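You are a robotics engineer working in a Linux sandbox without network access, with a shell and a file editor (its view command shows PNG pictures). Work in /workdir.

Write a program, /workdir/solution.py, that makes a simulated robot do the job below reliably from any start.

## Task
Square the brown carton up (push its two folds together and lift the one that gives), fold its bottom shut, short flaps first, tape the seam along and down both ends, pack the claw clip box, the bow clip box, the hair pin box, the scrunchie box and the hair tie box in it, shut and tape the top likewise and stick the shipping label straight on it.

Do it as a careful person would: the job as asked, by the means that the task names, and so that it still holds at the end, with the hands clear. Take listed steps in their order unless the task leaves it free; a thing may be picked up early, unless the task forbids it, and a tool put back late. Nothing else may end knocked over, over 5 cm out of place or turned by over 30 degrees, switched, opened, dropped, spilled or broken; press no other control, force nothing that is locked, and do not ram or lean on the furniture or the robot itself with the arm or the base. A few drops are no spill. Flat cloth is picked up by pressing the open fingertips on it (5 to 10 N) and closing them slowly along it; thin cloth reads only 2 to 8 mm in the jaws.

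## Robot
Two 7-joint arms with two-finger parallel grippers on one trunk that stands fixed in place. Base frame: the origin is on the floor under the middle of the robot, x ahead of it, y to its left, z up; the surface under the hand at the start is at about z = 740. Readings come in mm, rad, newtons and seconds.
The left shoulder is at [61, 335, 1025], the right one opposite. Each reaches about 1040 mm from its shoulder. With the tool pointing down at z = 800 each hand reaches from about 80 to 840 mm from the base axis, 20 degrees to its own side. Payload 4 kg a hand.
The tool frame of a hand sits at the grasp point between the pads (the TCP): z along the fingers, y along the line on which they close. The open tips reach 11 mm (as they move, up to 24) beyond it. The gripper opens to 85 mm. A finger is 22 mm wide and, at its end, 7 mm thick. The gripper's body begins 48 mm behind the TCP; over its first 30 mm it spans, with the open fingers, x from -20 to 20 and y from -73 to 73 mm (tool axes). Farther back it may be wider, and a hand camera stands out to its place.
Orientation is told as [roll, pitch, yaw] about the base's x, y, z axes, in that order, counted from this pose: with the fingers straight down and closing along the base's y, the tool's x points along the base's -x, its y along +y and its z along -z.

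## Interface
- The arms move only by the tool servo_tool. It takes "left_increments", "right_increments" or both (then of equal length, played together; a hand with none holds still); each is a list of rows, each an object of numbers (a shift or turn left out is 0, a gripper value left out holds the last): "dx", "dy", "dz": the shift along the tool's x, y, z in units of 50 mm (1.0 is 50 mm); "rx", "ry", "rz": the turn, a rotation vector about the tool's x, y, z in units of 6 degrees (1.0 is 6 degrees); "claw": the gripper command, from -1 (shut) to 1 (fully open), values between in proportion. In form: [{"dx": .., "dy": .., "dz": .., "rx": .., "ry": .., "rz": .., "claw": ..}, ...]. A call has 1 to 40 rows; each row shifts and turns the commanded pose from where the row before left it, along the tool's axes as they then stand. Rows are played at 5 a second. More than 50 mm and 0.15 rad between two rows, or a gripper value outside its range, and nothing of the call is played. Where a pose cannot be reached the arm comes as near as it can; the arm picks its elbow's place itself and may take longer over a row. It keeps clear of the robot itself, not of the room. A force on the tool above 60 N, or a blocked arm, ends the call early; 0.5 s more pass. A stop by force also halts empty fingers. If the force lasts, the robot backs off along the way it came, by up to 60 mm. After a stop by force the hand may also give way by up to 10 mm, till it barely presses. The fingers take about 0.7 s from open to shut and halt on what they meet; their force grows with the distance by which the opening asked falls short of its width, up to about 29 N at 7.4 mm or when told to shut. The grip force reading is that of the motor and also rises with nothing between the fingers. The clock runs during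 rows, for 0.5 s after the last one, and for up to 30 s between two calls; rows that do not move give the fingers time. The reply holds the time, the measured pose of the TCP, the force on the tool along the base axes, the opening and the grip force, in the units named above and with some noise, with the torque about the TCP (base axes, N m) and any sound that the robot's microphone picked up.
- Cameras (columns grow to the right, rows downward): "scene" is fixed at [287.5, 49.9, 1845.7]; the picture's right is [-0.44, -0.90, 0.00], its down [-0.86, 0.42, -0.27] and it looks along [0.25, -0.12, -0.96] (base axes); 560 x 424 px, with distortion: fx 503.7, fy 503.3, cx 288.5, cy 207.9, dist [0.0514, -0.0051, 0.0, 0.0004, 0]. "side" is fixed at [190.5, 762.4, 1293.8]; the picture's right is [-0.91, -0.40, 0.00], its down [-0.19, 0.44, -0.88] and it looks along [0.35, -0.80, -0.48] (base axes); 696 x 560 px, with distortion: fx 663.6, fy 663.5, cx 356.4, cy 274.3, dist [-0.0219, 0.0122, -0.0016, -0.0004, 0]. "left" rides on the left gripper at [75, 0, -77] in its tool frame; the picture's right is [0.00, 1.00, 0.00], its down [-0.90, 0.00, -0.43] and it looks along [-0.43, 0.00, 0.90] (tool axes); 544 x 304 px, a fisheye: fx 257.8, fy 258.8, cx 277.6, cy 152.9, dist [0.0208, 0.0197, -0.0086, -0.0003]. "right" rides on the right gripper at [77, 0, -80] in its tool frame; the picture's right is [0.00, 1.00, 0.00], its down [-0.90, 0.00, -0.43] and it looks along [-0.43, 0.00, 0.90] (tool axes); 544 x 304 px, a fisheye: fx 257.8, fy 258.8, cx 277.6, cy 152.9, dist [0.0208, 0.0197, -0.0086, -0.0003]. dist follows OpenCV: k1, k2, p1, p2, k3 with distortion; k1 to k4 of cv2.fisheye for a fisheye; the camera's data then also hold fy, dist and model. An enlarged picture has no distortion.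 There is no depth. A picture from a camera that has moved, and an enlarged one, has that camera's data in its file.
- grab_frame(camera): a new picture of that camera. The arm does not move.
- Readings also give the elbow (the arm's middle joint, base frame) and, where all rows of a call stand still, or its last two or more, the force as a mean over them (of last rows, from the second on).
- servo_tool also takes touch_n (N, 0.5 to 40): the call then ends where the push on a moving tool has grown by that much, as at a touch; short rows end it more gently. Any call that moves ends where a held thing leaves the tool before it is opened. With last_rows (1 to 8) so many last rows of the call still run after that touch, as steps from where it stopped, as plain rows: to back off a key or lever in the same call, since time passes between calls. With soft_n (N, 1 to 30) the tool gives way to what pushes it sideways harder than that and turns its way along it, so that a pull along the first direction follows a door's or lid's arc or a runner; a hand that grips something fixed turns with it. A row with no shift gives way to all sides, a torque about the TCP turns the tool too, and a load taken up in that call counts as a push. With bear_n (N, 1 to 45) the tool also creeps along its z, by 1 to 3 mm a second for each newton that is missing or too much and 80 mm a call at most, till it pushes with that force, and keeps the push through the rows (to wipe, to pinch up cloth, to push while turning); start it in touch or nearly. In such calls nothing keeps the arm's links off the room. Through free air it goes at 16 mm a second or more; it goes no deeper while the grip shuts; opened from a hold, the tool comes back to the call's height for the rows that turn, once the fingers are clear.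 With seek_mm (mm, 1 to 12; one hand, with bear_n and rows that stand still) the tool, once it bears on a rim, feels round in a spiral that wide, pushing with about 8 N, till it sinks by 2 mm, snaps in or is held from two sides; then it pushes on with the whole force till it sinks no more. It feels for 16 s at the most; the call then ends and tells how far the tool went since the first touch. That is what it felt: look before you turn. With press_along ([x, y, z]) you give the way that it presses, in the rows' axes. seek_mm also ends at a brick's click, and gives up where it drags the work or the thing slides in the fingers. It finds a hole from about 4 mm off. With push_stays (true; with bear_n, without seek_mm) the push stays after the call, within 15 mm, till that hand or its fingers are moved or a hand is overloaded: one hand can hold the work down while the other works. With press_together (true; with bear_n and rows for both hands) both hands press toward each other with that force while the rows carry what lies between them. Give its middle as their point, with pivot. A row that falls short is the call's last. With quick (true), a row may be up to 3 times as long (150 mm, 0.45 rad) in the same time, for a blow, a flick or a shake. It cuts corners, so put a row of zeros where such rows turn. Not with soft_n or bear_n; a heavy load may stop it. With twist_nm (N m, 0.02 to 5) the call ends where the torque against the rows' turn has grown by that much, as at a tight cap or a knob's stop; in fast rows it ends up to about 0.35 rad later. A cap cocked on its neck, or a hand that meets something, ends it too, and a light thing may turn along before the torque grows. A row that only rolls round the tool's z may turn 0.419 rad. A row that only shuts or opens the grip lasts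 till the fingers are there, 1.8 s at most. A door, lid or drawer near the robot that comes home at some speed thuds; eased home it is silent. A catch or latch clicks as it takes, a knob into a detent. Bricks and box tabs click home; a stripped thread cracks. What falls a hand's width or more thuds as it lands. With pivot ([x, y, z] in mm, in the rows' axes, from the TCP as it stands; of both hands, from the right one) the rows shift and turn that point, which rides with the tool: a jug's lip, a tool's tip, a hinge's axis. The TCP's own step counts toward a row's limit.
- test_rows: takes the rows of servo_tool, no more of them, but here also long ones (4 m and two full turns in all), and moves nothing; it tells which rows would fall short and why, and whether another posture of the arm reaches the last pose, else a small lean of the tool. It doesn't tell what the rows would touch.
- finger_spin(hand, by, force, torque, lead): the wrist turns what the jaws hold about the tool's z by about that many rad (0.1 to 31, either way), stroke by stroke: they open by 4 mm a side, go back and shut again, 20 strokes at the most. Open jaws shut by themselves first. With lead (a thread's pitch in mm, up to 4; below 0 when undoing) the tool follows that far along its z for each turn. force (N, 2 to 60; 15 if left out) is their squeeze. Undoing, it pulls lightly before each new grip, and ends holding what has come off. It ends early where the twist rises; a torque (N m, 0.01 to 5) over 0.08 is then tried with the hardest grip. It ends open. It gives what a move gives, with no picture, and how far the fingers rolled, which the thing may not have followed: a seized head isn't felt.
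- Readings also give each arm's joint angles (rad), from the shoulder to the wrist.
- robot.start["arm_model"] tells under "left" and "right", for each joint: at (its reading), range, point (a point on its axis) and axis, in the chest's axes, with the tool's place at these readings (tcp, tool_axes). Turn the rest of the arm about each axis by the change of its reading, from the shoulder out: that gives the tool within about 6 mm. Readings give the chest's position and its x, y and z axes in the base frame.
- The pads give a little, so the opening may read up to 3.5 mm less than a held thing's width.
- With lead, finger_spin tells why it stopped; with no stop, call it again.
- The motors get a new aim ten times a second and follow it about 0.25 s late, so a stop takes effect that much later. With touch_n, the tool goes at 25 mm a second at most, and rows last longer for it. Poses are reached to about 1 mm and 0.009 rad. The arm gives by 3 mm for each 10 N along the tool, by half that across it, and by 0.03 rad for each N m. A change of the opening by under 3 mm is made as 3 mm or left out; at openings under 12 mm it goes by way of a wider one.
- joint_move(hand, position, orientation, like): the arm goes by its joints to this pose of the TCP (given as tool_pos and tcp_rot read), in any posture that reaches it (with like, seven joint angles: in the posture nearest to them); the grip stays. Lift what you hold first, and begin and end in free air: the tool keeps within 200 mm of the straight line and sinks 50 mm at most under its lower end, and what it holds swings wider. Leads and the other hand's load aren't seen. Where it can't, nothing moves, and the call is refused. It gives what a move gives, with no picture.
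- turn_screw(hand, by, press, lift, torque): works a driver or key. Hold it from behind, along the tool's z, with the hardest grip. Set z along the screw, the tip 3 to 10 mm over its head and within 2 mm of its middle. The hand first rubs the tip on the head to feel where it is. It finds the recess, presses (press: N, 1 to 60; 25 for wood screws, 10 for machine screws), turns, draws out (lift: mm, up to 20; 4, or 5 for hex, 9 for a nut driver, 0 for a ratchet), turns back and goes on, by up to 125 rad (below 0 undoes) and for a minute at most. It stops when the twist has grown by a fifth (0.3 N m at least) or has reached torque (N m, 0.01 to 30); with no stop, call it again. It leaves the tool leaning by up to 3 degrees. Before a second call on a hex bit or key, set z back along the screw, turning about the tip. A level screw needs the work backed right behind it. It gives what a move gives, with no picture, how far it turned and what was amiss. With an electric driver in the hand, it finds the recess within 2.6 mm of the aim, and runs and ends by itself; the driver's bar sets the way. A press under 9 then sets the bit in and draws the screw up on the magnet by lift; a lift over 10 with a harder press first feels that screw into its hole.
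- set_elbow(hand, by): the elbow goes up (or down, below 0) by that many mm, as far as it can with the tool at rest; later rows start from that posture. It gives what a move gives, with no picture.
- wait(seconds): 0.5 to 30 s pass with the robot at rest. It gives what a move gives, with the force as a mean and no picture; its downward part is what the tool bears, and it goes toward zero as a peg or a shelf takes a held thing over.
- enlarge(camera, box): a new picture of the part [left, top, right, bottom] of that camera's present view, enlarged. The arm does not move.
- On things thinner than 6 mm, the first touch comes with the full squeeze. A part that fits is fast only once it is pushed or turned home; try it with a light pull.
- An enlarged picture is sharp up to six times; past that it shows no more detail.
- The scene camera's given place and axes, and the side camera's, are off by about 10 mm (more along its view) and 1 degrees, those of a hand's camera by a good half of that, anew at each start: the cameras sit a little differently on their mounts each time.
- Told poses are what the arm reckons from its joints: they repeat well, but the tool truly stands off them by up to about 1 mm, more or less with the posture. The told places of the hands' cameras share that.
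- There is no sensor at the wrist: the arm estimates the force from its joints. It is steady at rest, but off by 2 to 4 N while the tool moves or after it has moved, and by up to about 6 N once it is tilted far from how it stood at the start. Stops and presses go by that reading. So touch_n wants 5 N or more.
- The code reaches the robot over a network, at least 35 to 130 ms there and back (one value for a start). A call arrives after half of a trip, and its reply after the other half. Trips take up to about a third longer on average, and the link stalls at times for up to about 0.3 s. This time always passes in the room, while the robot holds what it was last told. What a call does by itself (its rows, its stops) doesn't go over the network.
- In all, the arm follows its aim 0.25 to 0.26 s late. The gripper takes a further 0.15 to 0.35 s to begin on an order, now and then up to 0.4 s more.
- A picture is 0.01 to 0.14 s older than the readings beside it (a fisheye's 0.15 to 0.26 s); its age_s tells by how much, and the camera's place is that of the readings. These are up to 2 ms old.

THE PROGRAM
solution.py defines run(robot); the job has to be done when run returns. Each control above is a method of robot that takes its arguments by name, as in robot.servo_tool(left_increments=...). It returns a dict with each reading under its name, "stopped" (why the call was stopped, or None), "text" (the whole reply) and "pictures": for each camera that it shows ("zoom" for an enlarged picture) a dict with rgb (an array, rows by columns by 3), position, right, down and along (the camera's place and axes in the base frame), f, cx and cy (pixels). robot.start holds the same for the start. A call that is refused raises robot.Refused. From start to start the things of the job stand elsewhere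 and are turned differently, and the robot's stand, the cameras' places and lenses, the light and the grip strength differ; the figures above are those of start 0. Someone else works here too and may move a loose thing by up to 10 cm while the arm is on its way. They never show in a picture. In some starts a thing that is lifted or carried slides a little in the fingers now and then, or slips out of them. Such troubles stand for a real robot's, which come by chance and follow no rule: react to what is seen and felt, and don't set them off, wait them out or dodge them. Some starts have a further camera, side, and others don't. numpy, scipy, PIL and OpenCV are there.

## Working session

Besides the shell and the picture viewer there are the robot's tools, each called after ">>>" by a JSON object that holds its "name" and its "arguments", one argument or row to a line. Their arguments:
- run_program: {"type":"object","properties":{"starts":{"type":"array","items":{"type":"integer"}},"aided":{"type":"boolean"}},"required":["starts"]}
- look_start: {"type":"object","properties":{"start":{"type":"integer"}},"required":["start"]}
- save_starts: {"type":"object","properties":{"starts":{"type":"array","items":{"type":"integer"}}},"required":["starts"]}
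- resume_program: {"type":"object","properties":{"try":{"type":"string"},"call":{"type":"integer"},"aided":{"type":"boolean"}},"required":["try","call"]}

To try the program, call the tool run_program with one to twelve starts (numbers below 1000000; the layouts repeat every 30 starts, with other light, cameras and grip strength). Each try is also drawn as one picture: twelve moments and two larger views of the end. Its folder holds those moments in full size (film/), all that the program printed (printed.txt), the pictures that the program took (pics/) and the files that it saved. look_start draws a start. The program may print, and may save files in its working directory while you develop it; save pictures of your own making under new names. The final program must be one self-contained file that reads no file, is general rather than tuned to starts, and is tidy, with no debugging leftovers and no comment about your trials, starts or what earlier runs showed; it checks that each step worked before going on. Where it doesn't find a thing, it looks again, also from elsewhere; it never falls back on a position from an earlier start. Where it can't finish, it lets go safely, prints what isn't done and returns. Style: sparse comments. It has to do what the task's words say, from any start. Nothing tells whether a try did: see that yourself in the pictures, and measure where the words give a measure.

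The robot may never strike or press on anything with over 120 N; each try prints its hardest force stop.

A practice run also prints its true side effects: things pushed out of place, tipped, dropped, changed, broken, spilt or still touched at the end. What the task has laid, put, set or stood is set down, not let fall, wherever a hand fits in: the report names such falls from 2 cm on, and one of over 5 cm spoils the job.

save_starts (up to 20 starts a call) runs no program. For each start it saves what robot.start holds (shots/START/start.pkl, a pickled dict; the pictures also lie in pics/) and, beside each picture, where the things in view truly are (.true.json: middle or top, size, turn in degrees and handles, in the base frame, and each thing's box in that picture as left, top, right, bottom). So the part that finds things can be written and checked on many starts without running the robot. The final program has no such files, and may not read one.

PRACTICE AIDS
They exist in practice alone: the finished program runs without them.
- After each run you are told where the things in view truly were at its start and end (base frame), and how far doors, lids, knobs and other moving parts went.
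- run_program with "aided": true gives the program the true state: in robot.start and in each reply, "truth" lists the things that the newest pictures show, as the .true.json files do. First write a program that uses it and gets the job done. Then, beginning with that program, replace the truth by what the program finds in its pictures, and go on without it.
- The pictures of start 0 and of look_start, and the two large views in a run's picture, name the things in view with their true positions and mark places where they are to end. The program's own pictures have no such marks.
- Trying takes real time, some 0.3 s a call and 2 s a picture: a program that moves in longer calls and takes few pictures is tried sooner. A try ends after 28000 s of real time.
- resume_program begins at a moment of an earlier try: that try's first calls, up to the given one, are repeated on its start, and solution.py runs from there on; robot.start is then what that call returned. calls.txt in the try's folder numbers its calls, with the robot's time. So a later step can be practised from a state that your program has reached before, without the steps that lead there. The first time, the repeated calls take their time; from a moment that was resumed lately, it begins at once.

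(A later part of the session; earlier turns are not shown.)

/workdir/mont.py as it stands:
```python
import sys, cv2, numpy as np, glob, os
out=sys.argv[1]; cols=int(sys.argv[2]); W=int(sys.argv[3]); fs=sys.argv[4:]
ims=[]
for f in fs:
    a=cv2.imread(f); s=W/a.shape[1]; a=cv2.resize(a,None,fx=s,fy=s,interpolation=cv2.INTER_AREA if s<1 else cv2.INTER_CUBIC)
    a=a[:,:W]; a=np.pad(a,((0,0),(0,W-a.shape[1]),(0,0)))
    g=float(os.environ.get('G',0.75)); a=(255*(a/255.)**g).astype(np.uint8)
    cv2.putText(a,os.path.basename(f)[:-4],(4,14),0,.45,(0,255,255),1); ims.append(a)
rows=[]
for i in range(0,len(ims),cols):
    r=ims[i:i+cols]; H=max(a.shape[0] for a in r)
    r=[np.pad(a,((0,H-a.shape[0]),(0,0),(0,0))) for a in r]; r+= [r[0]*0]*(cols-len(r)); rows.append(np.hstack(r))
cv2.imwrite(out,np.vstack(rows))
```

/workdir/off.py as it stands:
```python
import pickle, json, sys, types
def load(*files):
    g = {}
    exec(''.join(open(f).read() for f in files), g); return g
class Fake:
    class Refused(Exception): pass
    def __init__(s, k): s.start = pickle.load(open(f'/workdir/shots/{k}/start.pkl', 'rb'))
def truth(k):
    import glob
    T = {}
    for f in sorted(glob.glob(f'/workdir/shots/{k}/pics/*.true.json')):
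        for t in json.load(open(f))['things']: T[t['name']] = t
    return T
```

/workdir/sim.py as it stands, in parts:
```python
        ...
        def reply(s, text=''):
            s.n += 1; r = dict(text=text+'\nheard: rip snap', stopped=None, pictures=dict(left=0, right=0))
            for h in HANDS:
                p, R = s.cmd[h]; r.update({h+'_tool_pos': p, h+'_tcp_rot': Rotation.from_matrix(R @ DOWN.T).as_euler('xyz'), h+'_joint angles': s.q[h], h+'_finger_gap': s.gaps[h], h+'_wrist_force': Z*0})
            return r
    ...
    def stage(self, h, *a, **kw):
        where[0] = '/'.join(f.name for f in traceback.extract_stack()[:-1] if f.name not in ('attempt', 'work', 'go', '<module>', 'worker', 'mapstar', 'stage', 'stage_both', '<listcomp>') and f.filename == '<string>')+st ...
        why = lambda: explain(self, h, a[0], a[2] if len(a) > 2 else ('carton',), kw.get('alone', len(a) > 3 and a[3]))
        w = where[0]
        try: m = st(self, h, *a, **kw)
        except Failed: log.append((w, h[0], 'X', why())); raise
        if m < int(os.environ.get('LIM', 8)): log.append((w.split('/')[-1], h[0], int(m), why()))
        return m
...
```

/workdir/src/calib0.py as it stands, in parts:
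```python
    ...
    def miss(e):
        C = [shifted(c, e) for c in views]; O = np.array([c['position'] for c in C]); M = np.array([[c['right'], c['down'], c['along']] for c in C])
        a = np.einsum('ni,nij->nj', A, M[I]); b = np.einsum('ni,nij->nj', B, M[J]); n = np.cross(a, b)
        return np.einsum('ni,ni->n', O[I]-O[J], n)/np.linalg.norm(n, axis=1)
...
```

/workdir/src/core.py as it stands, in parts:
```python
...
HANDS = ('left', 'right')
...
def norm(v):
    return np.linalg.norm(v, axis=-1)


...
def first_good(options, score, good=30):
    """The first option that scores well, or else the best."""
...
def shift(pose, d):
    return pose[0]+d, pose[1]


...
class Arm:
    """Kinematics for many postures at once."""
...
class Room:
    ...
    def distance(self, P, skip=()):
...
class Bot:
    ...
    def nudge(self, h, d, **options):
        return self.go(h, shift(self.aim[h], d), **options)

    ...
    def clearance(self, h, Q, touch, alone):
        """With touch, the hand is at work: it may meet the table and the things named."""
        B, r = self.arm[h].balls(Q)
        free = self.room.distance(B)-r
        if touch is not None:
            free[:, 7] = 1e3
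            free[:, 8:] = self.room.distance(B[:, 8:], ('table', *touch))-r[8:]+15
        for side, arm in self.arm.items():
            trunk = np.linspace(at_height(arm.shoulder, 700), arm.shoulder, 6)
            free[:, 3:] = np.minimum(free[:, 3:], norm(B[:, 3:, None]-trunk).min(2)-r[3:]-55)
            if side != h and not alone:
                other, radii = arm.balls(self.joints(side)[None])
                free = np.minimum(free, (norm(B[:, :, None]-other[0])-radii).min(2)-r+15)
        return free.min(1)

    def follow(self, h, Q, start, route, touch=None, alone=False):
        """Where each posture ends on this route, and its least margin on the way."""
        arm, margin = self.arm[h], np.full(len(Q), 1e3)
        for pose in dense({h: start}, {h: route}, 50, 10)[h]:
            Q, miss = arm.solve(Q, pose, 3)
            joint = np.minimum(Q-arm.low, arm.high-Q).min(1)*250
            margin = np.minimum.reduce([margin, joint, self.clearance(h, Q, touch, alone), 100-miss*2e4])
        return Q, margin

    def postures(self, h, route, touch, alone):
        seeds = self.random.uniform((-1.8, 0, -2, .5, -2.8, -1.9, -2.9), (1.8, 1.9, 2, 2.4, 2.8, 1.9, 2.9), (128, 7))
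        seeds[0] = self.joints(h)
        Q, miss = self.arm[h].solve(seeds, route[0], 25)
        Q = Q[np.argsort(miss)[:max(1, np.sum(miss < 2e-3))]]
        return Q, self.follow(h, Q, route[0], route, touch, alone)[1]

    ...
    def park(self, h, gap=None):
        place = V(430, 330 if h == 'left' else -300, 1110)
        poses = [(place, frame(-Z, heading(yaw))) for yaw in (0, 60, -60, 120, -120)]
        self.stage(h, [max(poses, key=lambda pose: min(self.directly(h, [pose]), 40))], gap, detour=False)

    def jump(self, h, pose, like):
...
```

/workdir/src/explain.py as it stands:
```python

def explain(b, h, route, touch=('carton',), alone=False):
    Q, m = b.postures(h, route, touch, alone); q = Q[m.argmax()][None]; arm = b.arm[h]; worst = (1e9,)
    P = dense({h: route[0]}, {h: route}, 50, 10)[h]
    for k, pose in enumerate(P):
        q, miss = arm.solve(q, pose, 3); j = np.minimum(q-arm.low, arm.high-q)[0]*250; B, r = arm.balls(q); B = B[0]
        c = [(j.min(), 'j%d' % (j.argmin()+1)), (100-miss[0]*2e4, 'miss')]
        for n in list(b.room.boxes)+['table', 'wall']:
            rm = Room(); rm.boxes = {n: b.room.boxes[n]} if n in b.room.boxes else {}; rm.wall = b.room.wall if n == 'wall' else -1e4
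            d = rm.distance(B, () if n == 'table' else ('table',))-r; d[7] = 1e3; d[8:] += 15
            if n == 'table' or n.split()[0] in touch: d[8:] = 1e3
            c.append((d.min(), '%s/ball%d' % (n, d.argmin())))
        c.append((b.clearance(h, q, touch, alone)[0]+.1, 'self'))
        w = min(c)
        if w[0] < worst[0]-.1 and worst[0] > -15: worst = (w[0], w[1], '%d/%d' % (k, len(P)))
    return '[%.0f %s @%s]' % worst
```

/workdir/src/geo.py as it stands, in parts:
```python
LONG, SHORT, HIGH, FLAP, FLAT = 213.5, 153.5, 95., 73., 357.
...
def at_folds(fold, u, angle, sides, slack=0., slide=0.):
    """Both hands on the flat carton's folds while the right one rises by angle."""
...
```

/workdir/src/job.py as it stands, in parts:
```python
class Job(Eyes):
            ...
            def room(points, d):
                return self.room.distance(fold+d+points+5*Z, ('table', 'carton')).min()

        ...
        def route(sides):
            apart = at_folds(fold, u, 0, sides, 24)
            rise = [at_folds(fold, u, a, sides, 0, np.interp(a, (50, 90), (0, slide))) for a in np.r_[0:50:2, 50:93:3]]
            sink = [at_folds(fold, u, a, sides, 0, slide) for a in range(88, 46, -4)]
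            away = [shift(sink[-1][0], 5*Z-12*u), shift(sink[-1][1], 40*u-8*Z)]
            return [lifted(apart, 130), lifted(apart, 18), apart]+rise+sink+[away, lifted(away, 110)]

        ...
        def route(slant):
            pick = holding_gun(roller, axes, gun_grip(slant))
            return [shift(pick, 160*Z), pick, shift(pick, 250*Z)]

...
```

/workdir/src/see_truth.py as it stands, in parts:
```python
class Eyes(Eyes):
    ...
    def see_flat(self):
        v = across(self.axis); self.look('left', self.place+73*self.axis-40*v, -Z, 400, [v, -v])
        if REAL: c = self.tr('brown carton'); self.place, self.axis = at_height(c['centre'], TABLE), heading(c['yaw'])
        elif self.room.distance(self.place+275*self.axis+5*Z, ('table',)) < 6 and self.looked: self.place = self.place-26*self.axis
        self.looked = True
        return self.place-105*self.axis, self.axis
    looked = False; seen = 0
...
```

```bash
cd /workdir && cat src/job.py; cat sim.py
```

```text
class Job(Eyes):
    def attempt(self, step, *args, times=3):
        for left in reversed(range(times)):
            try:
                return step(*args)
            except Failed as trouble:
                print(f'{step.__name__}: {trouble}')
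                self.let_go()
                if not left:
                    raise

    def let_go(self):
        for h in HANDS:
            if h == 'left' and self.gun_taken:
                self.withdraw_gun()
                continue
            p, R = self.aim[h] = self.pose(h)
            if p[2] < 1000:
                self.grip(h, min(85, self.gap(h)+12))
                self.go(h, (p-40*R[:, 2]+10*Z, R), step=10, letting_go=True)
                self.nudge(h, Z*max(0, 1000-self.aim[h][0][2]), step=25)
        if self.gun_taken:
            self.put_gun_back()
        for h in HANDS:
            self.park(h, 85)

    # Squaring up

    def make_room(self):
        """Slides the flat carton until a finger fits beside each fold."""
        for _ in range(4):
            fold, u = self.see_flat()
            v = across(u)
            outline = np.array([a*u+b*v for a in np.linspace(0, FLAT, 13) for b in np.linspace(-118, 118, 9)])
            fingers = np.array([a*u+b*v for a in (-23, FLAT+23) for b in (-11, 0, 11)])

            def room(points, d):
                return self.room.distance(fold+d+points+5*Z, ('table', 'carton')).min()

            if room(fingers, 0) > 2:
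                return fold, u
            steps = np.arange(-80, 81, 4)
            moves = sorted((a*u+b*v for a in steps for b in steps), key=norm)
            move = first_good(moves, lambda d: min(room(fingers, d)-8, room(outline, d)-3), 0)
            press = [at_tip(fold+FLAT/2*u+z*Z, frame(-Z, v), 70) for z in (150, 20, 3.5)]
            self.stage('right', press+[shift(press[2], move)], 70)
            self.go('right', press[1])
            self.go('right', press[2], step=4)
            self.nudge('right', move, step=5)
            self.nudge('right', 150*Z, step=25)
        raise Failed('no room beside the folds')

    def push_folds(self):
        fold, u = self.make_room()
        leaning = np.array([-d*u+1.15*d*Z+b*across(u) for d in range(0, 101, 10) for b in range(-120, 121, 20)])
        slide = first_good(range(0, 121, 5), lambda s: self.room.distance(fold+s*u+leaning, ('table', 'carton')).min(), 15)

        def route(sides):
            apart = at_folds(fold, u, 0, sides, 24)
            rise = [at_folds(fold, u, a, sides, 0, np.interp(a, (50, 90), (0, slide))) for a in np.r_[0:50:2, 50:93:3]]
            sink = [at_folds(fold, u, a, sides, 0, slide) for a in range(88, 46, -4)]
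            away = [shift(sink[-1][0], 5*Z-12*u), shift(sink[-1][1], 40*u-8*Z)]
            return [lifted(apart, 130), lifted(apart, 18), apart]+rise+sink+[away, lifted(away, 110)]

        sides = [first_good((1, -1), lambda s: self.ease(h, [p[i] for p in route((s, s))])) for i, h in enumerate(HANDS)]
        pairs = route(sides)
        self.stage_both(pairs, 0)
        self.both(pairs[1])
        if self.both(pairs[2], step=4, touch_n=10):
            raise Failed('a finger met something beside the fold')
        self.both(pairs[3], step=3)
        self.both(*pairs[4:-2])
        self.both(pairs[-2], step=8, letting_go=True)
        self.both(pairs[-1])
        self.place = fold+(slide+105)*u
        self.axis = u

    def set_creases(self, angle):
        """Bends the walls past square and holds them there, since card springs back."""
        u, v = self.axis, across(self.axis)
        fold, spot = self.place-105*u, self.place-107*v

        def holding(option):
            R = lean(v, Z, option[0]) @ turn(Z, option[1])
            return [touching(spot+d, Z, R, 70) for d in (170*Z-60*v, 35*Z-45*v, 12*Z, -1.5*Z)]

        def pushing(side):
            path = [at_right_wall(fold, u, a, side) for a in (*np.arange(max(26, angle-14), 130, 4), 131)]
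            return [shift(path[0], 15*u+120*Z), shift(path[0], 15*u)]+path

        hold = holding(first_good(((52, 0), (58, 0), (45, 0)), lambda o: self.ease('left', holding(o))))
        push = pushing(first_good((1, -1), lambda s: self.ease('right', pushing(s))))
        self.stage('left', hold, 70)
        self.go('left', *hold[1:3], step=25)
        self.go('left', hold[3], step=4)
        self.stage('right', push, 0)
        self.go('right', push[1], step=25)
        self.go('right', *push[2:])
        self.wait(20)
        self.go('right', *[at_right_wall(fold, u, a, np.sign(push[0][1][:, 0] @ v)) for a in range(128, 60, -5)])
        self.nudge('right', 20*u, step=8)
        self.go('left', hold[2], step=6)
        self.go('left', hold[1], hold[0])
        self.nudge('right', 130*Z)

    def square_up(self):
        for _ in range(6):
            angle = self.see_lying() if self.opened else 0
            if angle > 84:
                return
            if angle < 18:
                self.push_folds()
                self.opened = True
            else:
                self.set_creases(angle)
        raise Failed('the carton does not stay square')

    # Turning

    def work_place(self):
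        """A free spot from which the left hand reaches both ends of the seam."""
        spots = V(*[(x, y, TABLE) for x in range(380, 641, 5) for y in range(-220, 121, 5)])
        around = V(*[(x, y, 12) for x in np.linspace(-130, 130, 7) for y in np.linspace(-145, 145, 7) if np.hypot(x, y) < 165])
        free = self.room.distance(spots[:, None]+around, ('table', 'carton')).min(1)
        x, y = spots[:, 0], spots[:, 1]
        cost = 10*np.maximum(0, 8-free)+10*np.maximum(0, self.room.edge+145-x)+.3*np.abs(x-525)+.1*np.abs(y+60)
        cost += np.maximum(0, 605-norm((spots-self.arm['left'].shoulder)[:, :2]))+np.maximum(0, self.room.wall+530-y)
        return spots[cost.argmin()]

    def turn_carton(self, place, axis, roll):
        """Takes the carton between both hands by its end walls."""
        start, end = (self.place, self.axis, self.roll), (place, axis, roll)
        if roll == self.roll:
            options = [(tilt, slope, 0) for slope in (60, 70, 45) for tilt in (15, -25, 0, 35)]
        else:
            options = [(tilt, slope, 180) for slope in (27, 35, 20, 45) for tilt in (45, 35, 57)]
        routes = [turning(start, end, h, *first_good(options, lambda o: self.ease(h, sum(turning(start, end, h, *o), []))))
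                  for h in HANDS]
        come, carry, leave = [list(zip(*part)) for part in zip(*routes)]
        self.stage_both(come+carry+leave, 56)
        self.both(come[1])
        self.both(come[2], step=10)
        self.both(carry[0], step=3)
        self.both(*carry[1:-1], step=12)
        self.both(carry[-1], step=3)
        self.place, self.axis, self.roll = end
        self.both(leave[0], step=3, letting_go=True)
        self.both(leave[1], step=12)
        self.both(leave[2])
        self.see_carton()

    def turn_to(self, axis, roll):
        while self.roll < roll:
            if abs(wrap(bearing(self.axis)+90)) > 18:
                self.turn_carton(self.spot, -Y, self.roll)
            else:
                self.turn_carton(self.spot, -Y, self.roll+90)
        if self.axis @ axis < np.cos(5*DEG) or norm(self.place-self.spot) > 15:
            self.turn_carton(self.spot, axis, roll)

    # Flaps

    def fold_short_flaps(self):
        angles = range(-25, 141 if self.roll == 90 else 127, 5)
        path = [at_short_flaps(self.place, -self.axis, self.top(), a) for a in angles]
        self.stage_both([lifted(path[0], 70)]+path[::6], 0)
        self.both(*path)
        self.wait(20)
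        self.both(*path[:12:-2], lifted(path[13], 90))
        self.flaps_in = True

    def fold_long_flaps(self):
        """Ends with the right hand holding both flaps down across the seam."""
        where = self.place, -self.axis, self.top()
        left = [at_long_flap(*where, 'left', a) for a in range(-25, 96, 5)]
        right = [at_long_flap(*where, 'right', a) for a in range(-25, 81, 5)]
        short, seam, deeper = on_short_flaps(*where), on_seam(*where), at_long_flap(*where, 'left', 98)
        back = -short[1][:, 2]
        self.stage('left', [shift(left[0], 90*Z)]+left[::6], 0)
        self.stage('right', [shift(short, 120*back), short], 85)
        self.go('right', shift(short, 50*back))
        self.go('right', short, step=6)
        self.go('left', *left[:-1])
        self.go('right', shift(short, 30*back), step=8)
        self.go('right', shift(short, 120*back))
        self.stage('right', [shift(right[0], 50*Z)]+right[::7]+[seam, beside_seam(*where)], 0)
        self.go('right', *right)
        self.go('left', deeper, step=4)
        self.go('right', shift(seam, 3*Z), step=4, gap=30)
        self.go('right', shift(seam, -8*Z), step=3)
        g = across(-self.axis)
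        self.nudge('left', 20*Z+10*g, step=6)
        self.nudge('left', 120*Z+80*g)

    # Taping

    def take_gun(self):
        roller, axes = self.see_gun()

        def route(slant):
            pick = holding_gun(roller, axes, gun_grip(slant))
            return [shift(pick, 160*Z), pick, shift(pick, 250*Z)]

        slant = first_good((20, 16, 12, 8, 4), lambda s: self.ease('left', route(s), ('gun',)), 15)
        above, pick, high = route(slant)
        self.gun_rest, self.gun_high = pick, high
        self.stage('left', [above, pick, high]+self.gun_way(gun_grip(slant)), 55, ('gun', 'carton'))
        self.go('left', shift(pick, 45*Z))
        if self.go('left', pick, step=8, touch_n=10):
            raise Failed('the hand met something on its way to the gun')
        self.grip('left', 0)
        if not 17 < self.gap('left') < 27:
            raise Failed('the handle is not between the fingers')
        self.gun_taken, self.in_hand = True, gun_grip(slant)
        self.nudge('left', 30*Z, step=5)
        self.go('left', high, step=20)

    def gun_way(self, grip):
        """From above the gun's place, wide of the right hand, to the seam's near end."""
        t = -self.axis
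        return [(at_height(self.gun_rest[0]+50*X, 1140), hanging(heading(10), 0) @ grip[1]),
                (at_height(self.place-110*t+130*across(t), 1160), hanging(heading(30), 0) @ grip[1])]

    def withdraw_gun(self):
        p, R = self.aim['left'] = self.pose('left')
        roller = p-R @ self.in_hand[1].T @ self.in_hand[0]
        if roller[2] < self.top()+40 and norm((roller-self.place)[:2]) < 200:
            if roller[2] < self.top()+5:
                self.nudge('left', 30*self.axis*np.sign((roller-self.place) @ self.axis), step=6)
            self.nudge('left', Z*(self.top()+60-roller[2]), step=12)

    def put_gun_back(self):
        way = self.gun_way(self.in_hand)
        down = [self.gun_high, self.gun_rest]
        self.stage('left', way[:1]+down, None, ('gun', 'table'))
        self.go('left', self.gun_high, step=25, angle=5)
        self.go('left', shift(self.gun_rest, 120*Z), step=20)
        self.go('left', shift(self.gun_rest, Z), step=6)
        self.grip('left', 50)
        self.gun_taken, self.arm['left'].load = False, np.zeros((0, 4))
        self.nudge('left', 40*Z, step=10)
        self.nudge('left', 150*Z)

    def run_tape(self):
        where = self.place, -self.axis, self.top()
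        self.go('left', self.gun_way(self.in_hand)[0], step=25, angle=5)
        self.see_grip()
        self.go('left', self.gun_way(self.in_hand)[1], step=25, angle=5)

        def poses(*stretches):
            return taping(*where, self.in_hand, *stretches)

        self.stage('left', poses(TAPE_START, TAPE_FIRST_END, TAPE_TOP, TAPE_FAR_END, TAPE_LEAVE), None, ('carton', 'gun'), True)
        self.go('left', *poses(TAPE_START[1:]), step=15)
        self.heard = ''
        self.go('left', *poses(TAPE_FIRST_END), step=3.5)
        if 'rip' not in self.heard:
            raise Failed('the tape did not take')
        aside = beside_seam(*where)
        self.nudge('right', 25*Z, step=6)
        self.go('right', shift(aside, 25*Z), step=10, gap=0)
        self.go('right', shift(aside, -8*Z), step=4)
        self.go('left', *poses(TAPE_TOP), step=5)
        self.go('left', *poses(TAPE_FAR_END), step=3)
        for tilt in range(50, 17, -4):
            self.go('left', *poses([(107+(62-tilt)*.15, -60, tilt)]), step=4, angle=2)
            if 'snap' in self.heard:
                break
        else:
            raise Failed('the tape was not cut')
        self.go('left', *poses([(150, -60, tilt)]), step=5)
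        self.go('left', *poses(TAPE_LEAVE[1:]), step=20, angle=5)
        self.nudge('right', 30*Z, step=10)
        self.nudge('right', 90*Z+30*across(self.axis))

    def shut_and_tape(self):
        self.fold_long_flaps()
        self.take_gun()
        self.run_tape()
        self.put_gun_back()
        self.shut = True
        self.see_carton()
        self.see_tape()

    # Packing

    def pack(self, name, along, aside, floor, pushed_to=None):
        """Sets a box down at along and aside from the carton's middle, floor above its bottom."""
        length, width, height = BOXES[name]
        t, g = -self.axis, across(-self.axis)
        inward = -np.sign(aside)*g
        R = frame(-Z, inward)
        hold = min(height-7, 18)
        offset = abs(aside)-27
        rest = at_tip(at_height(self.place+along*t+aside*g, TABLE+8+floor+height-hold)+offset*inward, R, width)
        over = at_height(rest[0], TOP_UPRIGHT+FLAP+60), R
        middle, ways = self.see_box(name)

        def route(x):
            pick = at_tip(at_height(middle, TRAY_FLOOR+height-hold)+offset*x, frame(-Z, x), width)
            return [shift(pick, 110*Z), pick, (at_height(pick[0], over[0][2]), pick[1]), over, rest]

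        above, pick, high, _, _ = path = route(first_good(ways, lambda x: self.directly('right', route(x), ('carton', 'tray'))))
        self.stage('right', path, width+13, ('carton', 'tray'))
        self.go('right', shift(pick, (hold+12)*Z))
        if self.go('right', pick, step=5, touch_n=8):
            raise Failed(f'the hand met something on its way to the {name}')
        self.grip('right', width-5)
        if abs(self.gap('right')-width+1) > 3:
            raise Failed(f'the {name} is not between the fingers')
        self.nudge('right', 30*Z, step=8)
        self.go('right', high, over, shift(rest, 45*Z), step=25)
        if abs(self.gap('right')-width+1) > 3:
            raise Failed(f'the {name} has left the fingers')
        self.go('right', rest, step=5, touch_n=7)
        self.grip('right', width+11)
        if pushed_to:
            end = np.sign(pushed_to)*t
            behind = at_tip(at_height(rest[0], TABLE+18)-end*(width/2+28), R, 30)
            self.nudge('right', (hold+12)*Z, step=10)
            self.go('right', shift(behind, (height+2)*Z), step=15, gap=30)
            self.go('right', behind, step=8)
            self.nudge('right', end*(abs(pushed_to-along)+6), step=5)
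            self.nudge('right', -end*8, step=5)
        self.nudge('right', 40*Z, step=12)
        self.go('right', (at_height(self.aim['right'][0], over[0][2]), R))

    # Labelling

    def stick_label(self):
        middle, along = self.see_label()
        t, g = -self.axis, across(-self.axis)
        goal = at_height(self.place+39*g, self.top())

        def held(side, origin, axes):
            p, R = label_pinch(side)
            return origin+axes @ p, axes @ R

        def taking(side):
            pinch = held(side, middle, frame(Z, along))
            before = shift(pinch, -60*pinch[1][:, 2])
            return [shift(before, 130*Z), before, pinch, shift(pinch, 50*(Z-along)), shift(pinch, 200*Z-70*along)]

        def laying(side):
            axes = turn(g, 25) @ frame(Z, t)
            low = held(side, goal+22*Z-33*t+33*axes[:, 0], axes)
            out = shift(low, -60*low[1][:, 2])
            return [shift(low, 130*Z), shift(low, 35*Z), low, out, shift(out, 110*Z)]

        def dab(a, z):
            return at_tip(goal+a*t+z*Z, frame(-Z, t), 34)

        side = first_good((50, 65, 35, 80, 90), lambda s: min(self.ease('left', r(s)) for r in (taking, laying)), 12)
        take, lay = taking(side), laying(side)
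        self.stage('left', take, 30)
        self.go('left', take[1])
        if self.go('left', take[2], step=8, touch_n=8):
            raise Failed('the hand met something on its way to the label')
        self.grip('left', 0)
        self.go('left', take[3], step=4)
        self.go('left', take[4], step=20)
        self.stage('left', lay)
        self.go('left', lay[1], step=15)
        self.go('left', lay[2], step=5)
        self.stage('right', [dab(38, 90), dab(38, 0), dab(-40, 0)], 34, alone=True)
        self.go('right', dab(38, 15))
        self.go('right', dab(38, -4), step=4)
        self.go('right', dab(38, 5), dab(22, 5), dab(22, -4), step=4)
        self.grip('left', 14)
        self.go('left', lay[3], step=5, letting_go=True)
        self.go('left', lay[4])
        self.park('left')
        for a, b in ((22, 5), (5, -12), (-12, -27), (-27, -40), (-40, 41)):
            self.go('right', dab(a, 12), dab(b, 12), dab(b, -4), step=4)
        self.go('right', dab(41, 90), step=20)

    def work(self):
        self.survey()
        self.attempt(self.square_up)
        self.spot = self.work_place()
        self.attempt(self.turn_to, -Y, 90)
        self.attempt(self.fold_short_flaps)
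        self.attempt(self.turn_to, -SEAM, 90)
        self.attempt(self.shut_and_tape)
        self.attempt(self.turn_to, -Y, 270)
        self.shut = self.flaps_in = False
        self.park('left')
        self.attempt(self.pack, 'claw clip box', 33, -26, 0, 70)
        self.attempt(self.pack, 'bow clip box', -33, -26, 0, -68)
        self.attempt(self.pack, 'hair pin box', 0, -31, 0)
        self.attempt(self.pack, 'scrunchie box', 0, 41, 0)
        self.attempt(self.pack, 'hair tie box', 0, -31, 20)
        self.see_carton()
        self.attempt(self.fold_short_flaps)
        self.attempt(self.turn_to, -SEAM, 270)
        self.attempt(self.shut_and_tape)
        self.attempt(self.stick_label)
        self.let_go()


def run(robot):
    try:
        Job(robot).work()
    except Failed as trouble:
        print('Not done:', trouble)
"""Kinematic dry run of the job on the 30 layouts: python3 sim.py [layouts]"""
import sys, os; os.environ['OMP_NUM_THREADS'] = '1'
from off import *
import numpy as np, io, contextlib, traceback
A = pickle.load(open('/workdir/tmp/layouts.pkl', 'rb'))
def go(k):
    G = load('src/core.py', 'src/cam.py', 'src/geo.py', 'src/eyes.py', 'src/see_truth.py', 'src/job.py', 'src/explain.py'); globals().update(G)
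    G.update(TRUTH=A[k], LAYOUT=A[k]['edges'], REAL=False, SAG=int(os.environ.get('SAG', 0)))
    log = []; where = ['']
    class Sim(Fake):
        def __init__(s):
            super().__init__(k); s.arm = {h: Arm(s.start, h) for h in HANDS}; s.q = {h: V(*s.start[h+'_joint angles']) for h in HANDS}
            b = Bot(s); s.cmd = dict(b.aim); s.gaps = dict(left=85, right=85); s.n = 0; s.jumps = 0
        def reply(s, text=''):
            s.n += 1; r = dict(text=text+'\nheard: rip snap', stopped=None, pictures=dict(left=0, right=0))
            for h in HANDS:
                p, R = s.cmd[h]; r.update({h+'_tool_pos': p, h+'_tcp_rot': Rotation.from_matrix(R @ DOWN.T).as_euler('xyz'), h+'_joint angles': s.q[h], h+'_finger_gap': s.gaps[h], h+'_wrist_force': Z*0})
            return r
        def servo_tool(s, **a):
            for h in HANDS:
                for row in a.get(h+'_increments', ()):
                    p, R = s.cmd[h]; d = V(row['dx'], row['dy'], row['dz'])*50; w = V(row['rx'], row['ry'], row['rz'])*6*DEG
                    assert norm(d) < 50 and norm(w) < .15
                    s.cmd[h] = p+R @ d, R @ Rotation.from_rotvec(w).as_matrix(); Q, miss = s.arm[h].solve(s.q[h][None], s.cmd[h], 3); s.q[h] = Q[0]
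                    if 'claw' in row: s.gaps[h] = (row['claw']+1)*42.5+3 if row['claw'] > -1 else 22
                    if miss[0] > .006: return s.reply(h+' hand out of reach')
                    B, r = s.arm[h].balls(Q); m = (J.room.distance(B[0, :7])-r[:7]).min()
                    if m < -3 and not any(l[0] == 'HIT' and l[1] == where[0] for l in log): log.append(('HIT', where[0], h[0], int(m)))
            return s.reply()
        def joint_move(s, hand, position, orientation, like):
            s.q[hand] = V(*like); s.cmd[hand] = V(*position), Rotation.from_euler('xyz', orientation).as_matrix() @ DOWN; s.jumps += 1; return s.reply()
        def set_elbow(s, hand, by):
            arm = s.arm[hand]; q = s.q[hand][None]
            for _ in range(25):
                c = [arm.solve(q+d*V(0, 0, .05, 0, 0, 0, 0), s.cmd[hand], 3) for d in (1, -1)]
                c = [x[0] for x in c if x[1][0] < 1e-3]+[q]; q = max(c, key=lambda Q: arm.balls(Q)[0][0, 1, 2])
            s.q[hand] = q[0]; return s.reply()
        def wait(s, seconds): return s.reply()
        def grab_frame(s, camera): return s.reply()
    st = Bot.stage
    def stage(self, h, *a, **kw):
        where[0] = '/'.join(f.name for f in traceback.extract_stack()[:-1] if f.name not in ('attempt', 'work', 'go', '<module>', 'worker', 'mapstar', 'stage', 'stage_both', '<listcomp>') and f.filename == '<string>')+str(self.roll)
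        why = lambda: explain(self, h, a[0], a[2] if len(a) > 2 else ('carton',), kw.get('alone', len(a) > 3 and a[3]))
        w = where[0]
        try: m = st(self, h, *a, **kw)
        except Failed: log.append((w, h[0], 'X', why())); raise
        if m < int(os.environ.get('LIM', 8)): log.append((w.split('/')[-1], h[0], int(m), why()))
        return m
    Bot.stage = stage
    def attempt(self, step, *args, times=1): return step(*args)
    Job.attempt = attempt
    s = Sim(); J = Job(s); end = 'ok'
    try: J.work()
    except Failed as e: end = 'FAIL %s' % e
    return '%2d %s calls %d jumps %d spot %s %s' % (k, end, s.n, s.jumps, getattr(J, 'spot', Z)[:2], ' '.join(':'.join(map(str, l)) for l in log))
if __name__ == '__main__':
    from multiprocessing import Pool
    with Pool(2) as p:
        for r in p.imap(go, list(map(int, sys.argv[1:])) or range(30)): print(r, flush=True)
```

```bash
cd /workdir && python3 mont.py tmp/m.png 2 700 start0/pics/000_scene.png start0/pics/000_side.png start0/pics/000_left.png start0/pics/000_right.png && cat off.py && (time python3 sim.py) 2>&1 | cut -c1-420
```

```text
import pickle, json, sys, types
def load(*files):
    g = {}
    exec(''.join(open(f).read() for f in files), g); return g
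class Fake:
    class Refused(Exception): pass
    def __init__(s, k): s.start = pickle.load(open(f'/workdir/shots/{k}/start.pkl', 'rb'))
def truth(k):
    import glob
    T = {}
    for f in sorted(glob.glob(f'/workdir/shots/{k}/pics/*.true.json')):
        for t in json.load(open(f))['things']: T[t['name']] = t
    return T
 0 FAIL the left arm has no clear way calls 42 jumps 0 spot [0. 0.] square_up/push_folds0:l:X:[-16 gun roll/ball9 @42/60]
 1 FAIL the left arm has no clear way calls 74 jumps 2 spot [500. -85.] turn_to/turn_carton0:l:X:[-7248 miss @0/32]
 2 FAIL the right arm has no clear way calls 43 jumps 0 spot [0. 0.] square_up/push_folds0:r:X:[-394 miss @3/60]
 3 FAIL the right arm has no clear way calls 42 jumps 0 spot [0. 0.] square_up/push_folds/make_room0:r:X:[-16 self @1/6]
 4 FAIL the left arm has no clear way calls 42 jumps 0 spot [0. 0.] square_up/push_folds0:l:X:[-18 gun roll/ball9 @42/60]
 5 FAIL the right arm has no clear way calls 75 jumps 3 spot [535. -40.] turn_to/turn_carton0:r:X:[-4 carton/ball6 @26/32]
 6 FAIL the left arm has no clear way calls 429 jumps 34 spot [525. -60.] fold_short_flaps90:l:5:[6 carton/ball6 @7/8] fold_short_flaps90:r:5:[6 carton/ball6 @7/8] HIT:fold_short_flaps90:l:-5 fold_short_flaps270:l:6:[7 carton/ball6 @7/8] fold_short_flaps270:r:6:[7 carton/ball6 @7/8] run_tape270:l:1:[2 leaflet/ball14 @24/35] park270:l:1:[100 miss @0/1] stick_label270:l:X:[-618 miss @4/9]
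 7 FAIL the right arm has no clear way calls 74 jumps 1 spot [565.   0.] push_folds0:l:7:[7 gun roll/ball10 @44/60] turn_to/turn_carton0:r:X:[-4 carton/ball6 @6/32]
 8 FAIL the left arm has no clear way calls 43 jumps 1 spot [0. 0.] square_up/push_folds0:l:X:[-18 gun roller/ball9 @42/60]
 9 FAIL the right arm has no clear way calls 76 jumps 4 spot [520. -60.] turn_to/turn_carton0:r:X:[-4 carton/ball6 @6/32]
10 FAIL the left arm has no clear way calls 45 jumps 3 spot [0. 0.] square_up/push_folds0:l:X:[-18 gun roll/ball9 @42/60]
11 FAIL the left arm has no clear way calls 42 jumps 1 spot [0. 0.] square_up/push_folds0:l:X:[-5 gun roll/ball9 @41/60]
12 FAIL the right arm has no clear way calls 78 jumps 6 spot [525. -60.] push_folds0:l:1:[2 gun roll/ball10 @44/60] turn_to/turn_carton0:r:X:[-4 carton/ball6 @6/32]
13 FAIL the right arm has no clear way calls 74 jumps 2 spot [525. -60.] push_folds0:l:3:[3 gun roll/ball9 @44/60] turn_to/turn_carton0:r:X:[-4 carton/ball6 @6/32]
14 FAIL the left arm has no clear way calls 43 jumps 1 spot [0. 0.] square_up/push_folds0:l:X:[-5 gun roller/ball9 @44/60]
15 FAIL the right arm has no clear way calls 44 jumps 2 spot [0. 0.] square_up/push_folds/make_room0:r:X:[-16 self @1/6]
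16 FAIL the left arm has no clear way calls 76 jumps 5 spot [525. -50.] push_folds0:l:1:[2 gun roll/ball10 @38/60] turn_to/turn_carton0:l:X:[-2 carton/ball6 @26/32]
17 FAIL the left arm has no clear way calls 43 jumps 1 spot [0. 0.] square_up/push_folds0:l:X:[-0 gun handle/ball9 @44/60]
18 FAIL the left arm has no clear way calls 370 jumps 22 spot [525. -60.] fold_short_flaps90:l:5:[6 carton/ball6 @7/8] fold_short_flaps90:r:5:[6 carton/ball6 @7/8] HIT:fold_short_flaps90:l:-5 run_tape90:l:6:[76 j4 @5/35] fold_short_flaps270:l:6:[7 carton/ball6 @7/8] fold_short_flaps270:r:6:[7 carton/ball6 @7/8] shut_and_tape/run_tape270:l:X:[32 feeder/ball4 @24/35] shut_and_tape/run_tape270:l:X:[32 feeder/ball4 @24/3
19 FAIL the right arm has no clear way calls 76 jumps 4 spot [525. -60.] turn_to/turn_carton0:r:X:[-5 carton/ball6 @25/32]
20 FAIL the right arm has no clear way calls 75 jumps 3 spot [550. -60.] turn_to/turn_carton0:r:X:[-21 carton/ball6 @6/32]
21 FAIL the left arm has no clear way calls 42 jumps 0 spot [0. 0.] square_up/push_folds0:l:X:[-135 miss @44/60]
22 FAIL the right arm has no clear way calls 45 jumps 3 spot [0. 0.] square_up/push_folds/make_room0:r:X:[-16 self @1/6]
23 FAIL the left arm has no clear way calls 42 jumps 0 spot [0. 0.] square_up/push_folds0:l:X:[-18 gun roll/ball10 @42/60]
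24 FAIL the left arm has no clear way calls 59 jumps 3 spot [0. 0.] square_up/set_creases0:l:X:[-361 miss @0/7]
25 FAIL the left arm has no clear way calls 39 jumps 0 spot [0. 0.] square_up/push_folds/make_room/see_flat/look0:l:X:[-6 self @0/1]
26 FAIL the left arm has no clear way calls 42 jumps 0 spot [0. 0.] square_up/push_folds0:l:X:[-10 gun roll/ball10 @44/60]
27 FAIL the left arm has no clear way calls 73 jumps 2 spot [495. -90.] turn_to/turn_carton0:l:X:[-2112 miss @0/32]
28 FAIL the left arm has no clear way calls 43 jumps 1 spot [0. 0.] square_up/push_folds0:l:X:[-3 gun roller/ball9 @44/60]
29 FAIL the right arm has no clear way calls 75 jumps 3 spot [525. -60.] push_folds0:l:1:[1 gun roll/ball9 @44/60] turn_to/turn_carton0:r:X:[-4 carton/ball6 @6/32]

real	1m10.696s
user	2m14.720s
sys	0m0.259s
```

View /workdir/tmp/m.png

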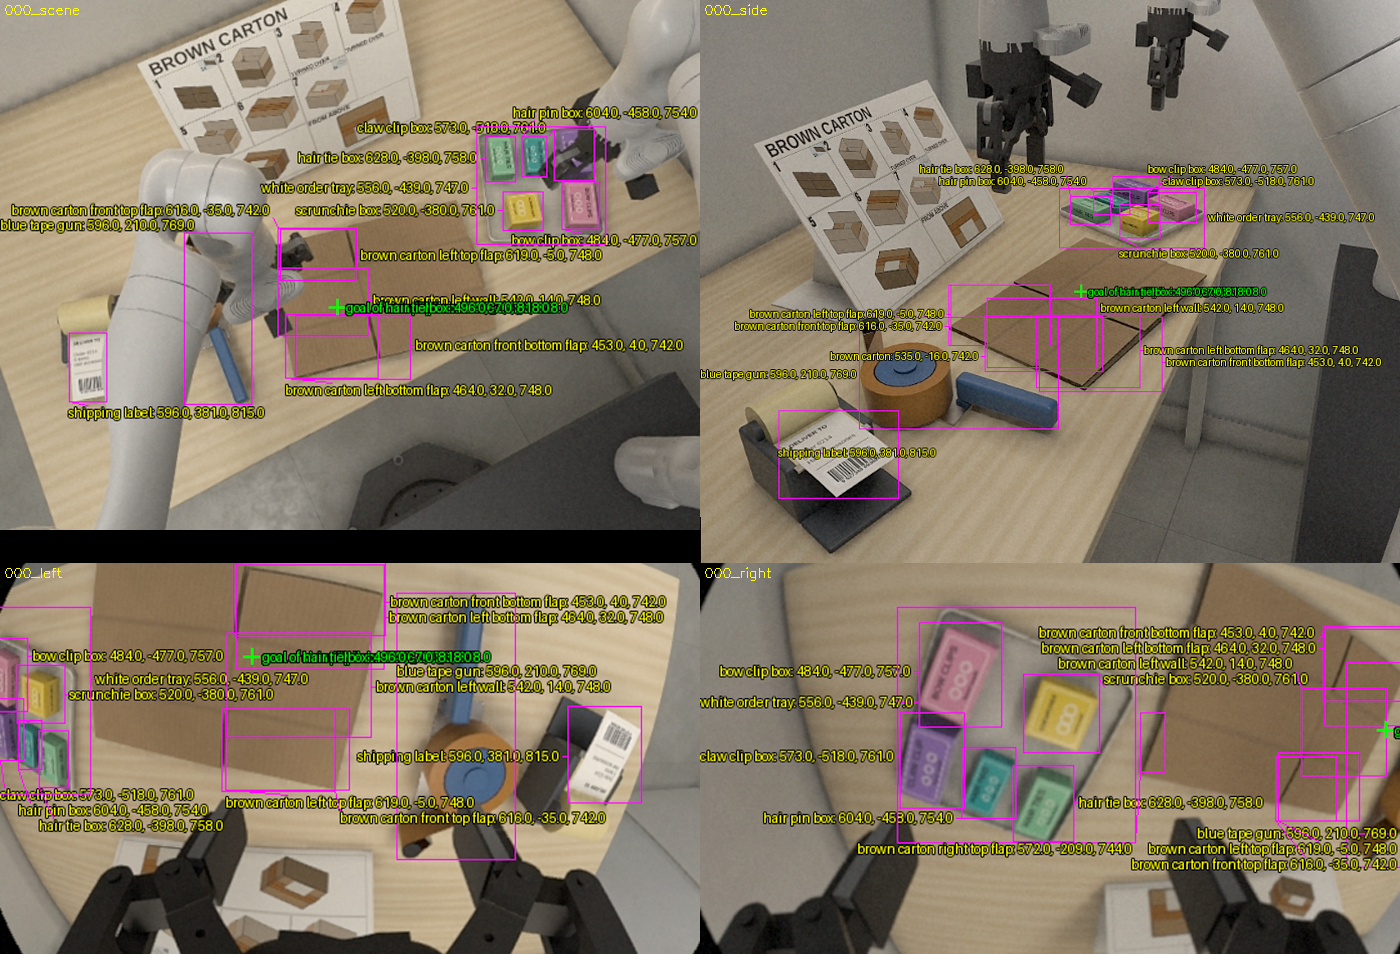

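```bash
cd /workdir && python3 - <<'E'
import re
s=open('src/core.py').read()
s=s.replace("""            free[:, 7] = 1e3
            free[:, 8:] = self.room.distance(B[:, 8:], ('table', *touch))-r[8:]+15
""","""            free[:, 5:7] = self.room.distance(B[:, 5:7], touch)-r[5:7]
            free[:, 7] = 1e3
            free[:, 8:] = self.room.distance(B[:, 8:], ('table', *touch))-r[8:]+15
""")
s=s.replace("""    def follow(self, h, Q,""","""    def hand_room(self, poses):
        \"\"\"How near the gripper comes to anything but the table and the carton.\"\"\"
        B = np.array([p+Arm.HAND[1:, :3] @ R.T for p, R in poses])
        return (self.room.distance(B, ('table', 'carton'))-Arm.HAND[1:, 3]).min()

    def follow(self, h, Q,""")
open('src/core.py','w').write(s)
s=open('src/explain.py').read()
s=s.replace("            c.append((d.min()","            if n.split()[0] in touch: d[5:] = 1e3\n            c.append((d.min()")
open('src/explain.py','w').write(s)
s=open('src/job.py').read()
a=s.index("        leaning = np.array("); b=s.index("        def route(sides):")
s=s[:a]+"""
        def opening(sides, slide):
            return [at_folds(fold, u, a, sides, 0, np.interp(a, (42, 80), (0, slide))) for a in np.r_[0:50:2, 50:93:3]]

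        slide = first_good(range(0, 111, 10), lambda s: self.hand_room([p[0] for p in opening((1, 1), s)[28:]]), 3)

"""+s[b:]
s=s.replace("            rise = [at_folds(fold, u, a, sides, 0, np.interp(a, (50, 90), (0, slide))) for a in np.r_[0:50:2, 50:93:3]]\n","")
s=s.replace("apart]+rise+sink+","apart]+opening(sides, slide)+sink+")
s=s.replace("""            self.stage('right', press+[shift(press[2], move)], 70)""","""            self.park('left')
            self.stage('right', press+[shift(press[2], move)], 70)""")
s=s.replace("""            if room(fingers, 0) > 2:
                return fold, u
""","""            def cramped(d):
                return max(0, 310-min(norm((fold+d+a*u-self.arm[h].shoulder)[:2]) for a, h in zip((0, FLAT), HANDS)))

            if room(fingers, 0) > 2 and cramped(0) < 15:
                return fold, u
""")
s=s.replace("min(room(fingers, d)-8, room(outline, d)-3), 0)","min(room(fingers, d)-8, room(outline, d)-3, -cramped(d)), 0)")
open('src/job.py','w').write(s)
s=open('sim.py').read()
s=s.replace("""        except Failed: log.append((w, h[0], 'X', why())); raise
""","""        except Failed:
            if sum(f.name == 'stage' for f in traceback.extract_stack()) > 1: raise
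            log.append(('/'.join(w.split('/')[-2:]), h[0], 'X', why())); Q, m = self.postures(h, a[0], ('carton',), True)
            self.jump(h, a[0][0], Q[m.argmax()]); return 0
""")
s=s.replace("if miss[0] > .006: return s.reply(h+' hand out of reach')","""if miss[0] > .006:
                        if not any(l[0] == 'MISS' and l[1] == where[0].split('/')[-1] for l in log): log.append(('MISS', where[0].split('/')[-1], h[0]))
                        continue""")
s=s.replace("l[1] == where[0] for l in log): log.append(('HIT', where[0],","l[1] == where[0].split('/')[-1] for l in log): log.append(('HIT', where[0].split('/')[-1],")
s=s.replace("m = (J.room.distance(B[0, :7])-r[:7]).min()","m = min((J.room.distance(B[0, :5])-r[:5]).min(), (J.room.distance(B[0, 5:7], ('carton',))-r[5:7]).min())")
open('sim.py','w').write(s)
s=open('src/see_truth.py').read()
s=s.replace("        elif self.room.distance(self.place+275*self.axis+5*Z, ('table',)) < 6 and self.looked: self.place = self.place-26*self.axis\n        self.looked = True\n","")
open('src/see_truth.py','w').write(s)
s=open('src/job.py').read()
s=s.replace("            self.nudge('right', move, step=5)\n","            self.nudge('right', move, step=5)\n            self.place = self.place+move\n")
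open('src/job.py','w').write(s)
E
(time LIM=3 python3 sim.py) > tmp/sim.txt 2>&1; cut -c1-600 tmp/sim.txt
```

```text
 0 ok calls 421 jumps 22 spot [525. -60.] shut_and_tape/run_tape90:l:X:[76 j4 @5/35] shut_and_tape/put_gun_back90:l:X:[8 leaflet/ball12 @18/19]
 1 ok calls 430 jumps 29 spot [500. -85.] turn_to/turn_carton0:l:X:[-7248 miss @0/32] MISS:turn_carton0:l see_carton/look90:l:X:[-5 self @0/1] shut_and_tape/run_tape270:l:X:[-17 leaflet/ball14 @22/35]
 2 FAIL no room beside the folds calls 78 jumps 0 spot [0. 0.] 
 3 ok calls 440 jumps 27 spot [525. -60.] stick_label270:l:1:[2 j4 @11/12]
 4 ok calls 428 jumps 29 spot [525. -60.] park90:l:1:[100 miss @0/1] pack270:r:X:[-444 miss @7/20] MISS:pack270:r pack270:r:X:[0 j4 @7/30]
 5 ok calls 427 jumps 28 spot [535. -40.] put_gun_back90:l:0:[1 leaflet/ball12 @18/19] pack270:r:X:[19 j7 @25/30] shut_and_tape/run_tape270:l:X:[-3 leaflet/ball14 @24/35] put_gun_back270:l:0:[1 leaflet/ball12 @18/19]
 6 ok calls 442 jumps 27 spot [525. -60.] run_tape270:l:1:[2 leaflet/ball14 @24/35] stick_label270:l:X:[-1570 miss @4/9] MISS:stick_label270:l
 7 ok calls 425 jumps 23 spot [565.   0.] shut_and_tape/run_tape90:l:X:[42 leaflet/ball14 @24/35] MISS:run_tape90:r park90:l:0:[100 miss @0/1] shut_and_tape/run_tape270:l:X:[2 leaflet/ball14 @24/35]
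 8 ok calls 434 jumps 32 spot [530. -50.] MISS:turn_carton90:l
 9 ok calls 429 jumps 27 spot [520. -60.] 
10 ok calls 428 jumps 27 spot [525. -60.] run_tape270:l:1:[2 leaflet/ball14 @24/35]
11 ok calls 427 jumps 26 spot [545. -25.] shut_and_tape/run_tape90:l:X:[65 j4 @5/35] MISS:run_tape90:r shut_and_tape/run_tape270:l:X:[41 feeder/ball4 @24/35]
12 ok calls 425 jumps 23 spot [525. -60.] 
13 ok calls 427 jumps 25 spot [525. -60.] shut_and_tape/run_tape270:l:X:[9 leaflet/ball14 @24/35]
14 ok calls 445 jumps 29 spot [525. -55.] square_up/set_creases0:l:X:[-1172 miss @1/7] MISS:set_creases0:l shut_and_tape/run_tape270:l:X:[29 leaflet/ball14 @24/35]
15 ok calls 437 jumps 27 spot [ 485. -105.] see_carton/look90:l:X:[-28 self @0/1] shut_and_tape/put_gun_back90:l:X:[35 j4 @18/19] shut_and_tape/run_tape270:l:X:[11 leaflet/ball14 @24/35]
16 ok calls 430 jumps 28 spot [525. -50.] run_tape90:l:0:[45 leaflet/ball14 @24/35] run_tape90:l:0:[45 leaflet/ball14 @24/35]
17 ok calls 426 jumps 26 spot [515. -70.] shut_and_tape/run_tape90:l:X:[34 leaflet/ball14 @24/35] shut_and_tape/run_tape270:l:X:[-7 leaflet/ball14 @24/35]
18 ok calls 438 jumps 23 spot [525. -60.] turn_to/turn_carton0:r:X:[14 wall/ball1 @4/32] shut_and_tape/run_tape90:l:X:[77 j4 @5/35] shut_and_tape/run_tape270:l:X:[32 feeder/ball4 @24/35]
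19 ok calls 425 jumps 23 spot [525. -60.] shut_and_tape/run_tape270:l:X:[27 feeder/ball5 @24/35]
20 ok calls 428 jumps 27 spot [550. -60.] shut_and_tape/run_tape90:l:X:[87 j4 @5/35] MISS:run_tape90:r stick_label270:l:X:[-1194 miss @5/9] MISS:stick_label270:l
21 ok calls 444 jumps 29 spot [525. -60.] square_up/push_folds0:l:X:[-135 miss @44/60] MISS:push_folds0:l shut_and_tape/run_tape90:l:X:[17 leaflet/ball14 @24/35] shut_and_tape/run_tape270:l:X:[-23 leaflet/ball14 @24/35] HIT:run_tape270:l:-4
22 ok calls 435 jumps 24 spot [525. -60.] shut_and_tape/run_tape90:l:X:[72 leaflet/ball14 @24/35] shut_and_tape/run_tape270:l:X:[27 feeder/ball5 @24/35]
23 ok calls 422 jumps 24 spot [525. -60.] shut_and_tape/put_gun_back90:l:X:[38 leaflet/ball12 @18/19] shut_and_tape/run_tape270:l:X:[27 feeder/ball5 @24/35] shut_and_tape/put_gun_back270:l:X:[38 leaflet/ball12 @18/19]
24 ok calls 443 jumps 28 spot [535. -40.] square_up/set_creases0:l:X:[-1575 miss @1/7] MISS:set_creases0:l turn_to/turn_carton0:r:X:[18 j6 @31/32] shut_and_tape/run_tape270:l:X:[38 feeder/ball4 @24/35]
25 ok calls 439 jumps 24 spot [525. -60.] see_flat/look0:l:X:[-6 self @0/1] look/park0:r:X:[69 self @0/1] pack270:r:X:[-2870 miss @0/23] MISS:pack270:r
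26 ok calls 427 jumps 25 spot [525. -60.] 
27 ok calls 430 jumps 31 spot [495. -90.] turn_to/turn_carton0:l:X:[-2798 miss @0/32] MISS:turn_carton0:l see_carton/look90:l:X:[-1 self @0/1] shut_and_tape/run_tape270:l:X:[-10 leaflet/ball14 @24/35]
28 ok calls 443 jumps 29 spot [520. -45.] square_up/set_creases0:l:X:[-1370 miss @1/7] MISS:set_creases0:l MISS:take_gun270:l shut_and_tape/run_tape270:l:X:[-11 leaflet/ball14 @24/35]
29 ok calls 424 jumps 23 spot [525. -60.] shut_and_tape/put_gun_back90:l:X:[80 leaflet/ball12 @18/19] shut_and_tape/run_tape270:l:X:[33 feeder/ball4 @24/35]

real	4m36.762s
user	8m53.696s
sys	0m0.495s
```

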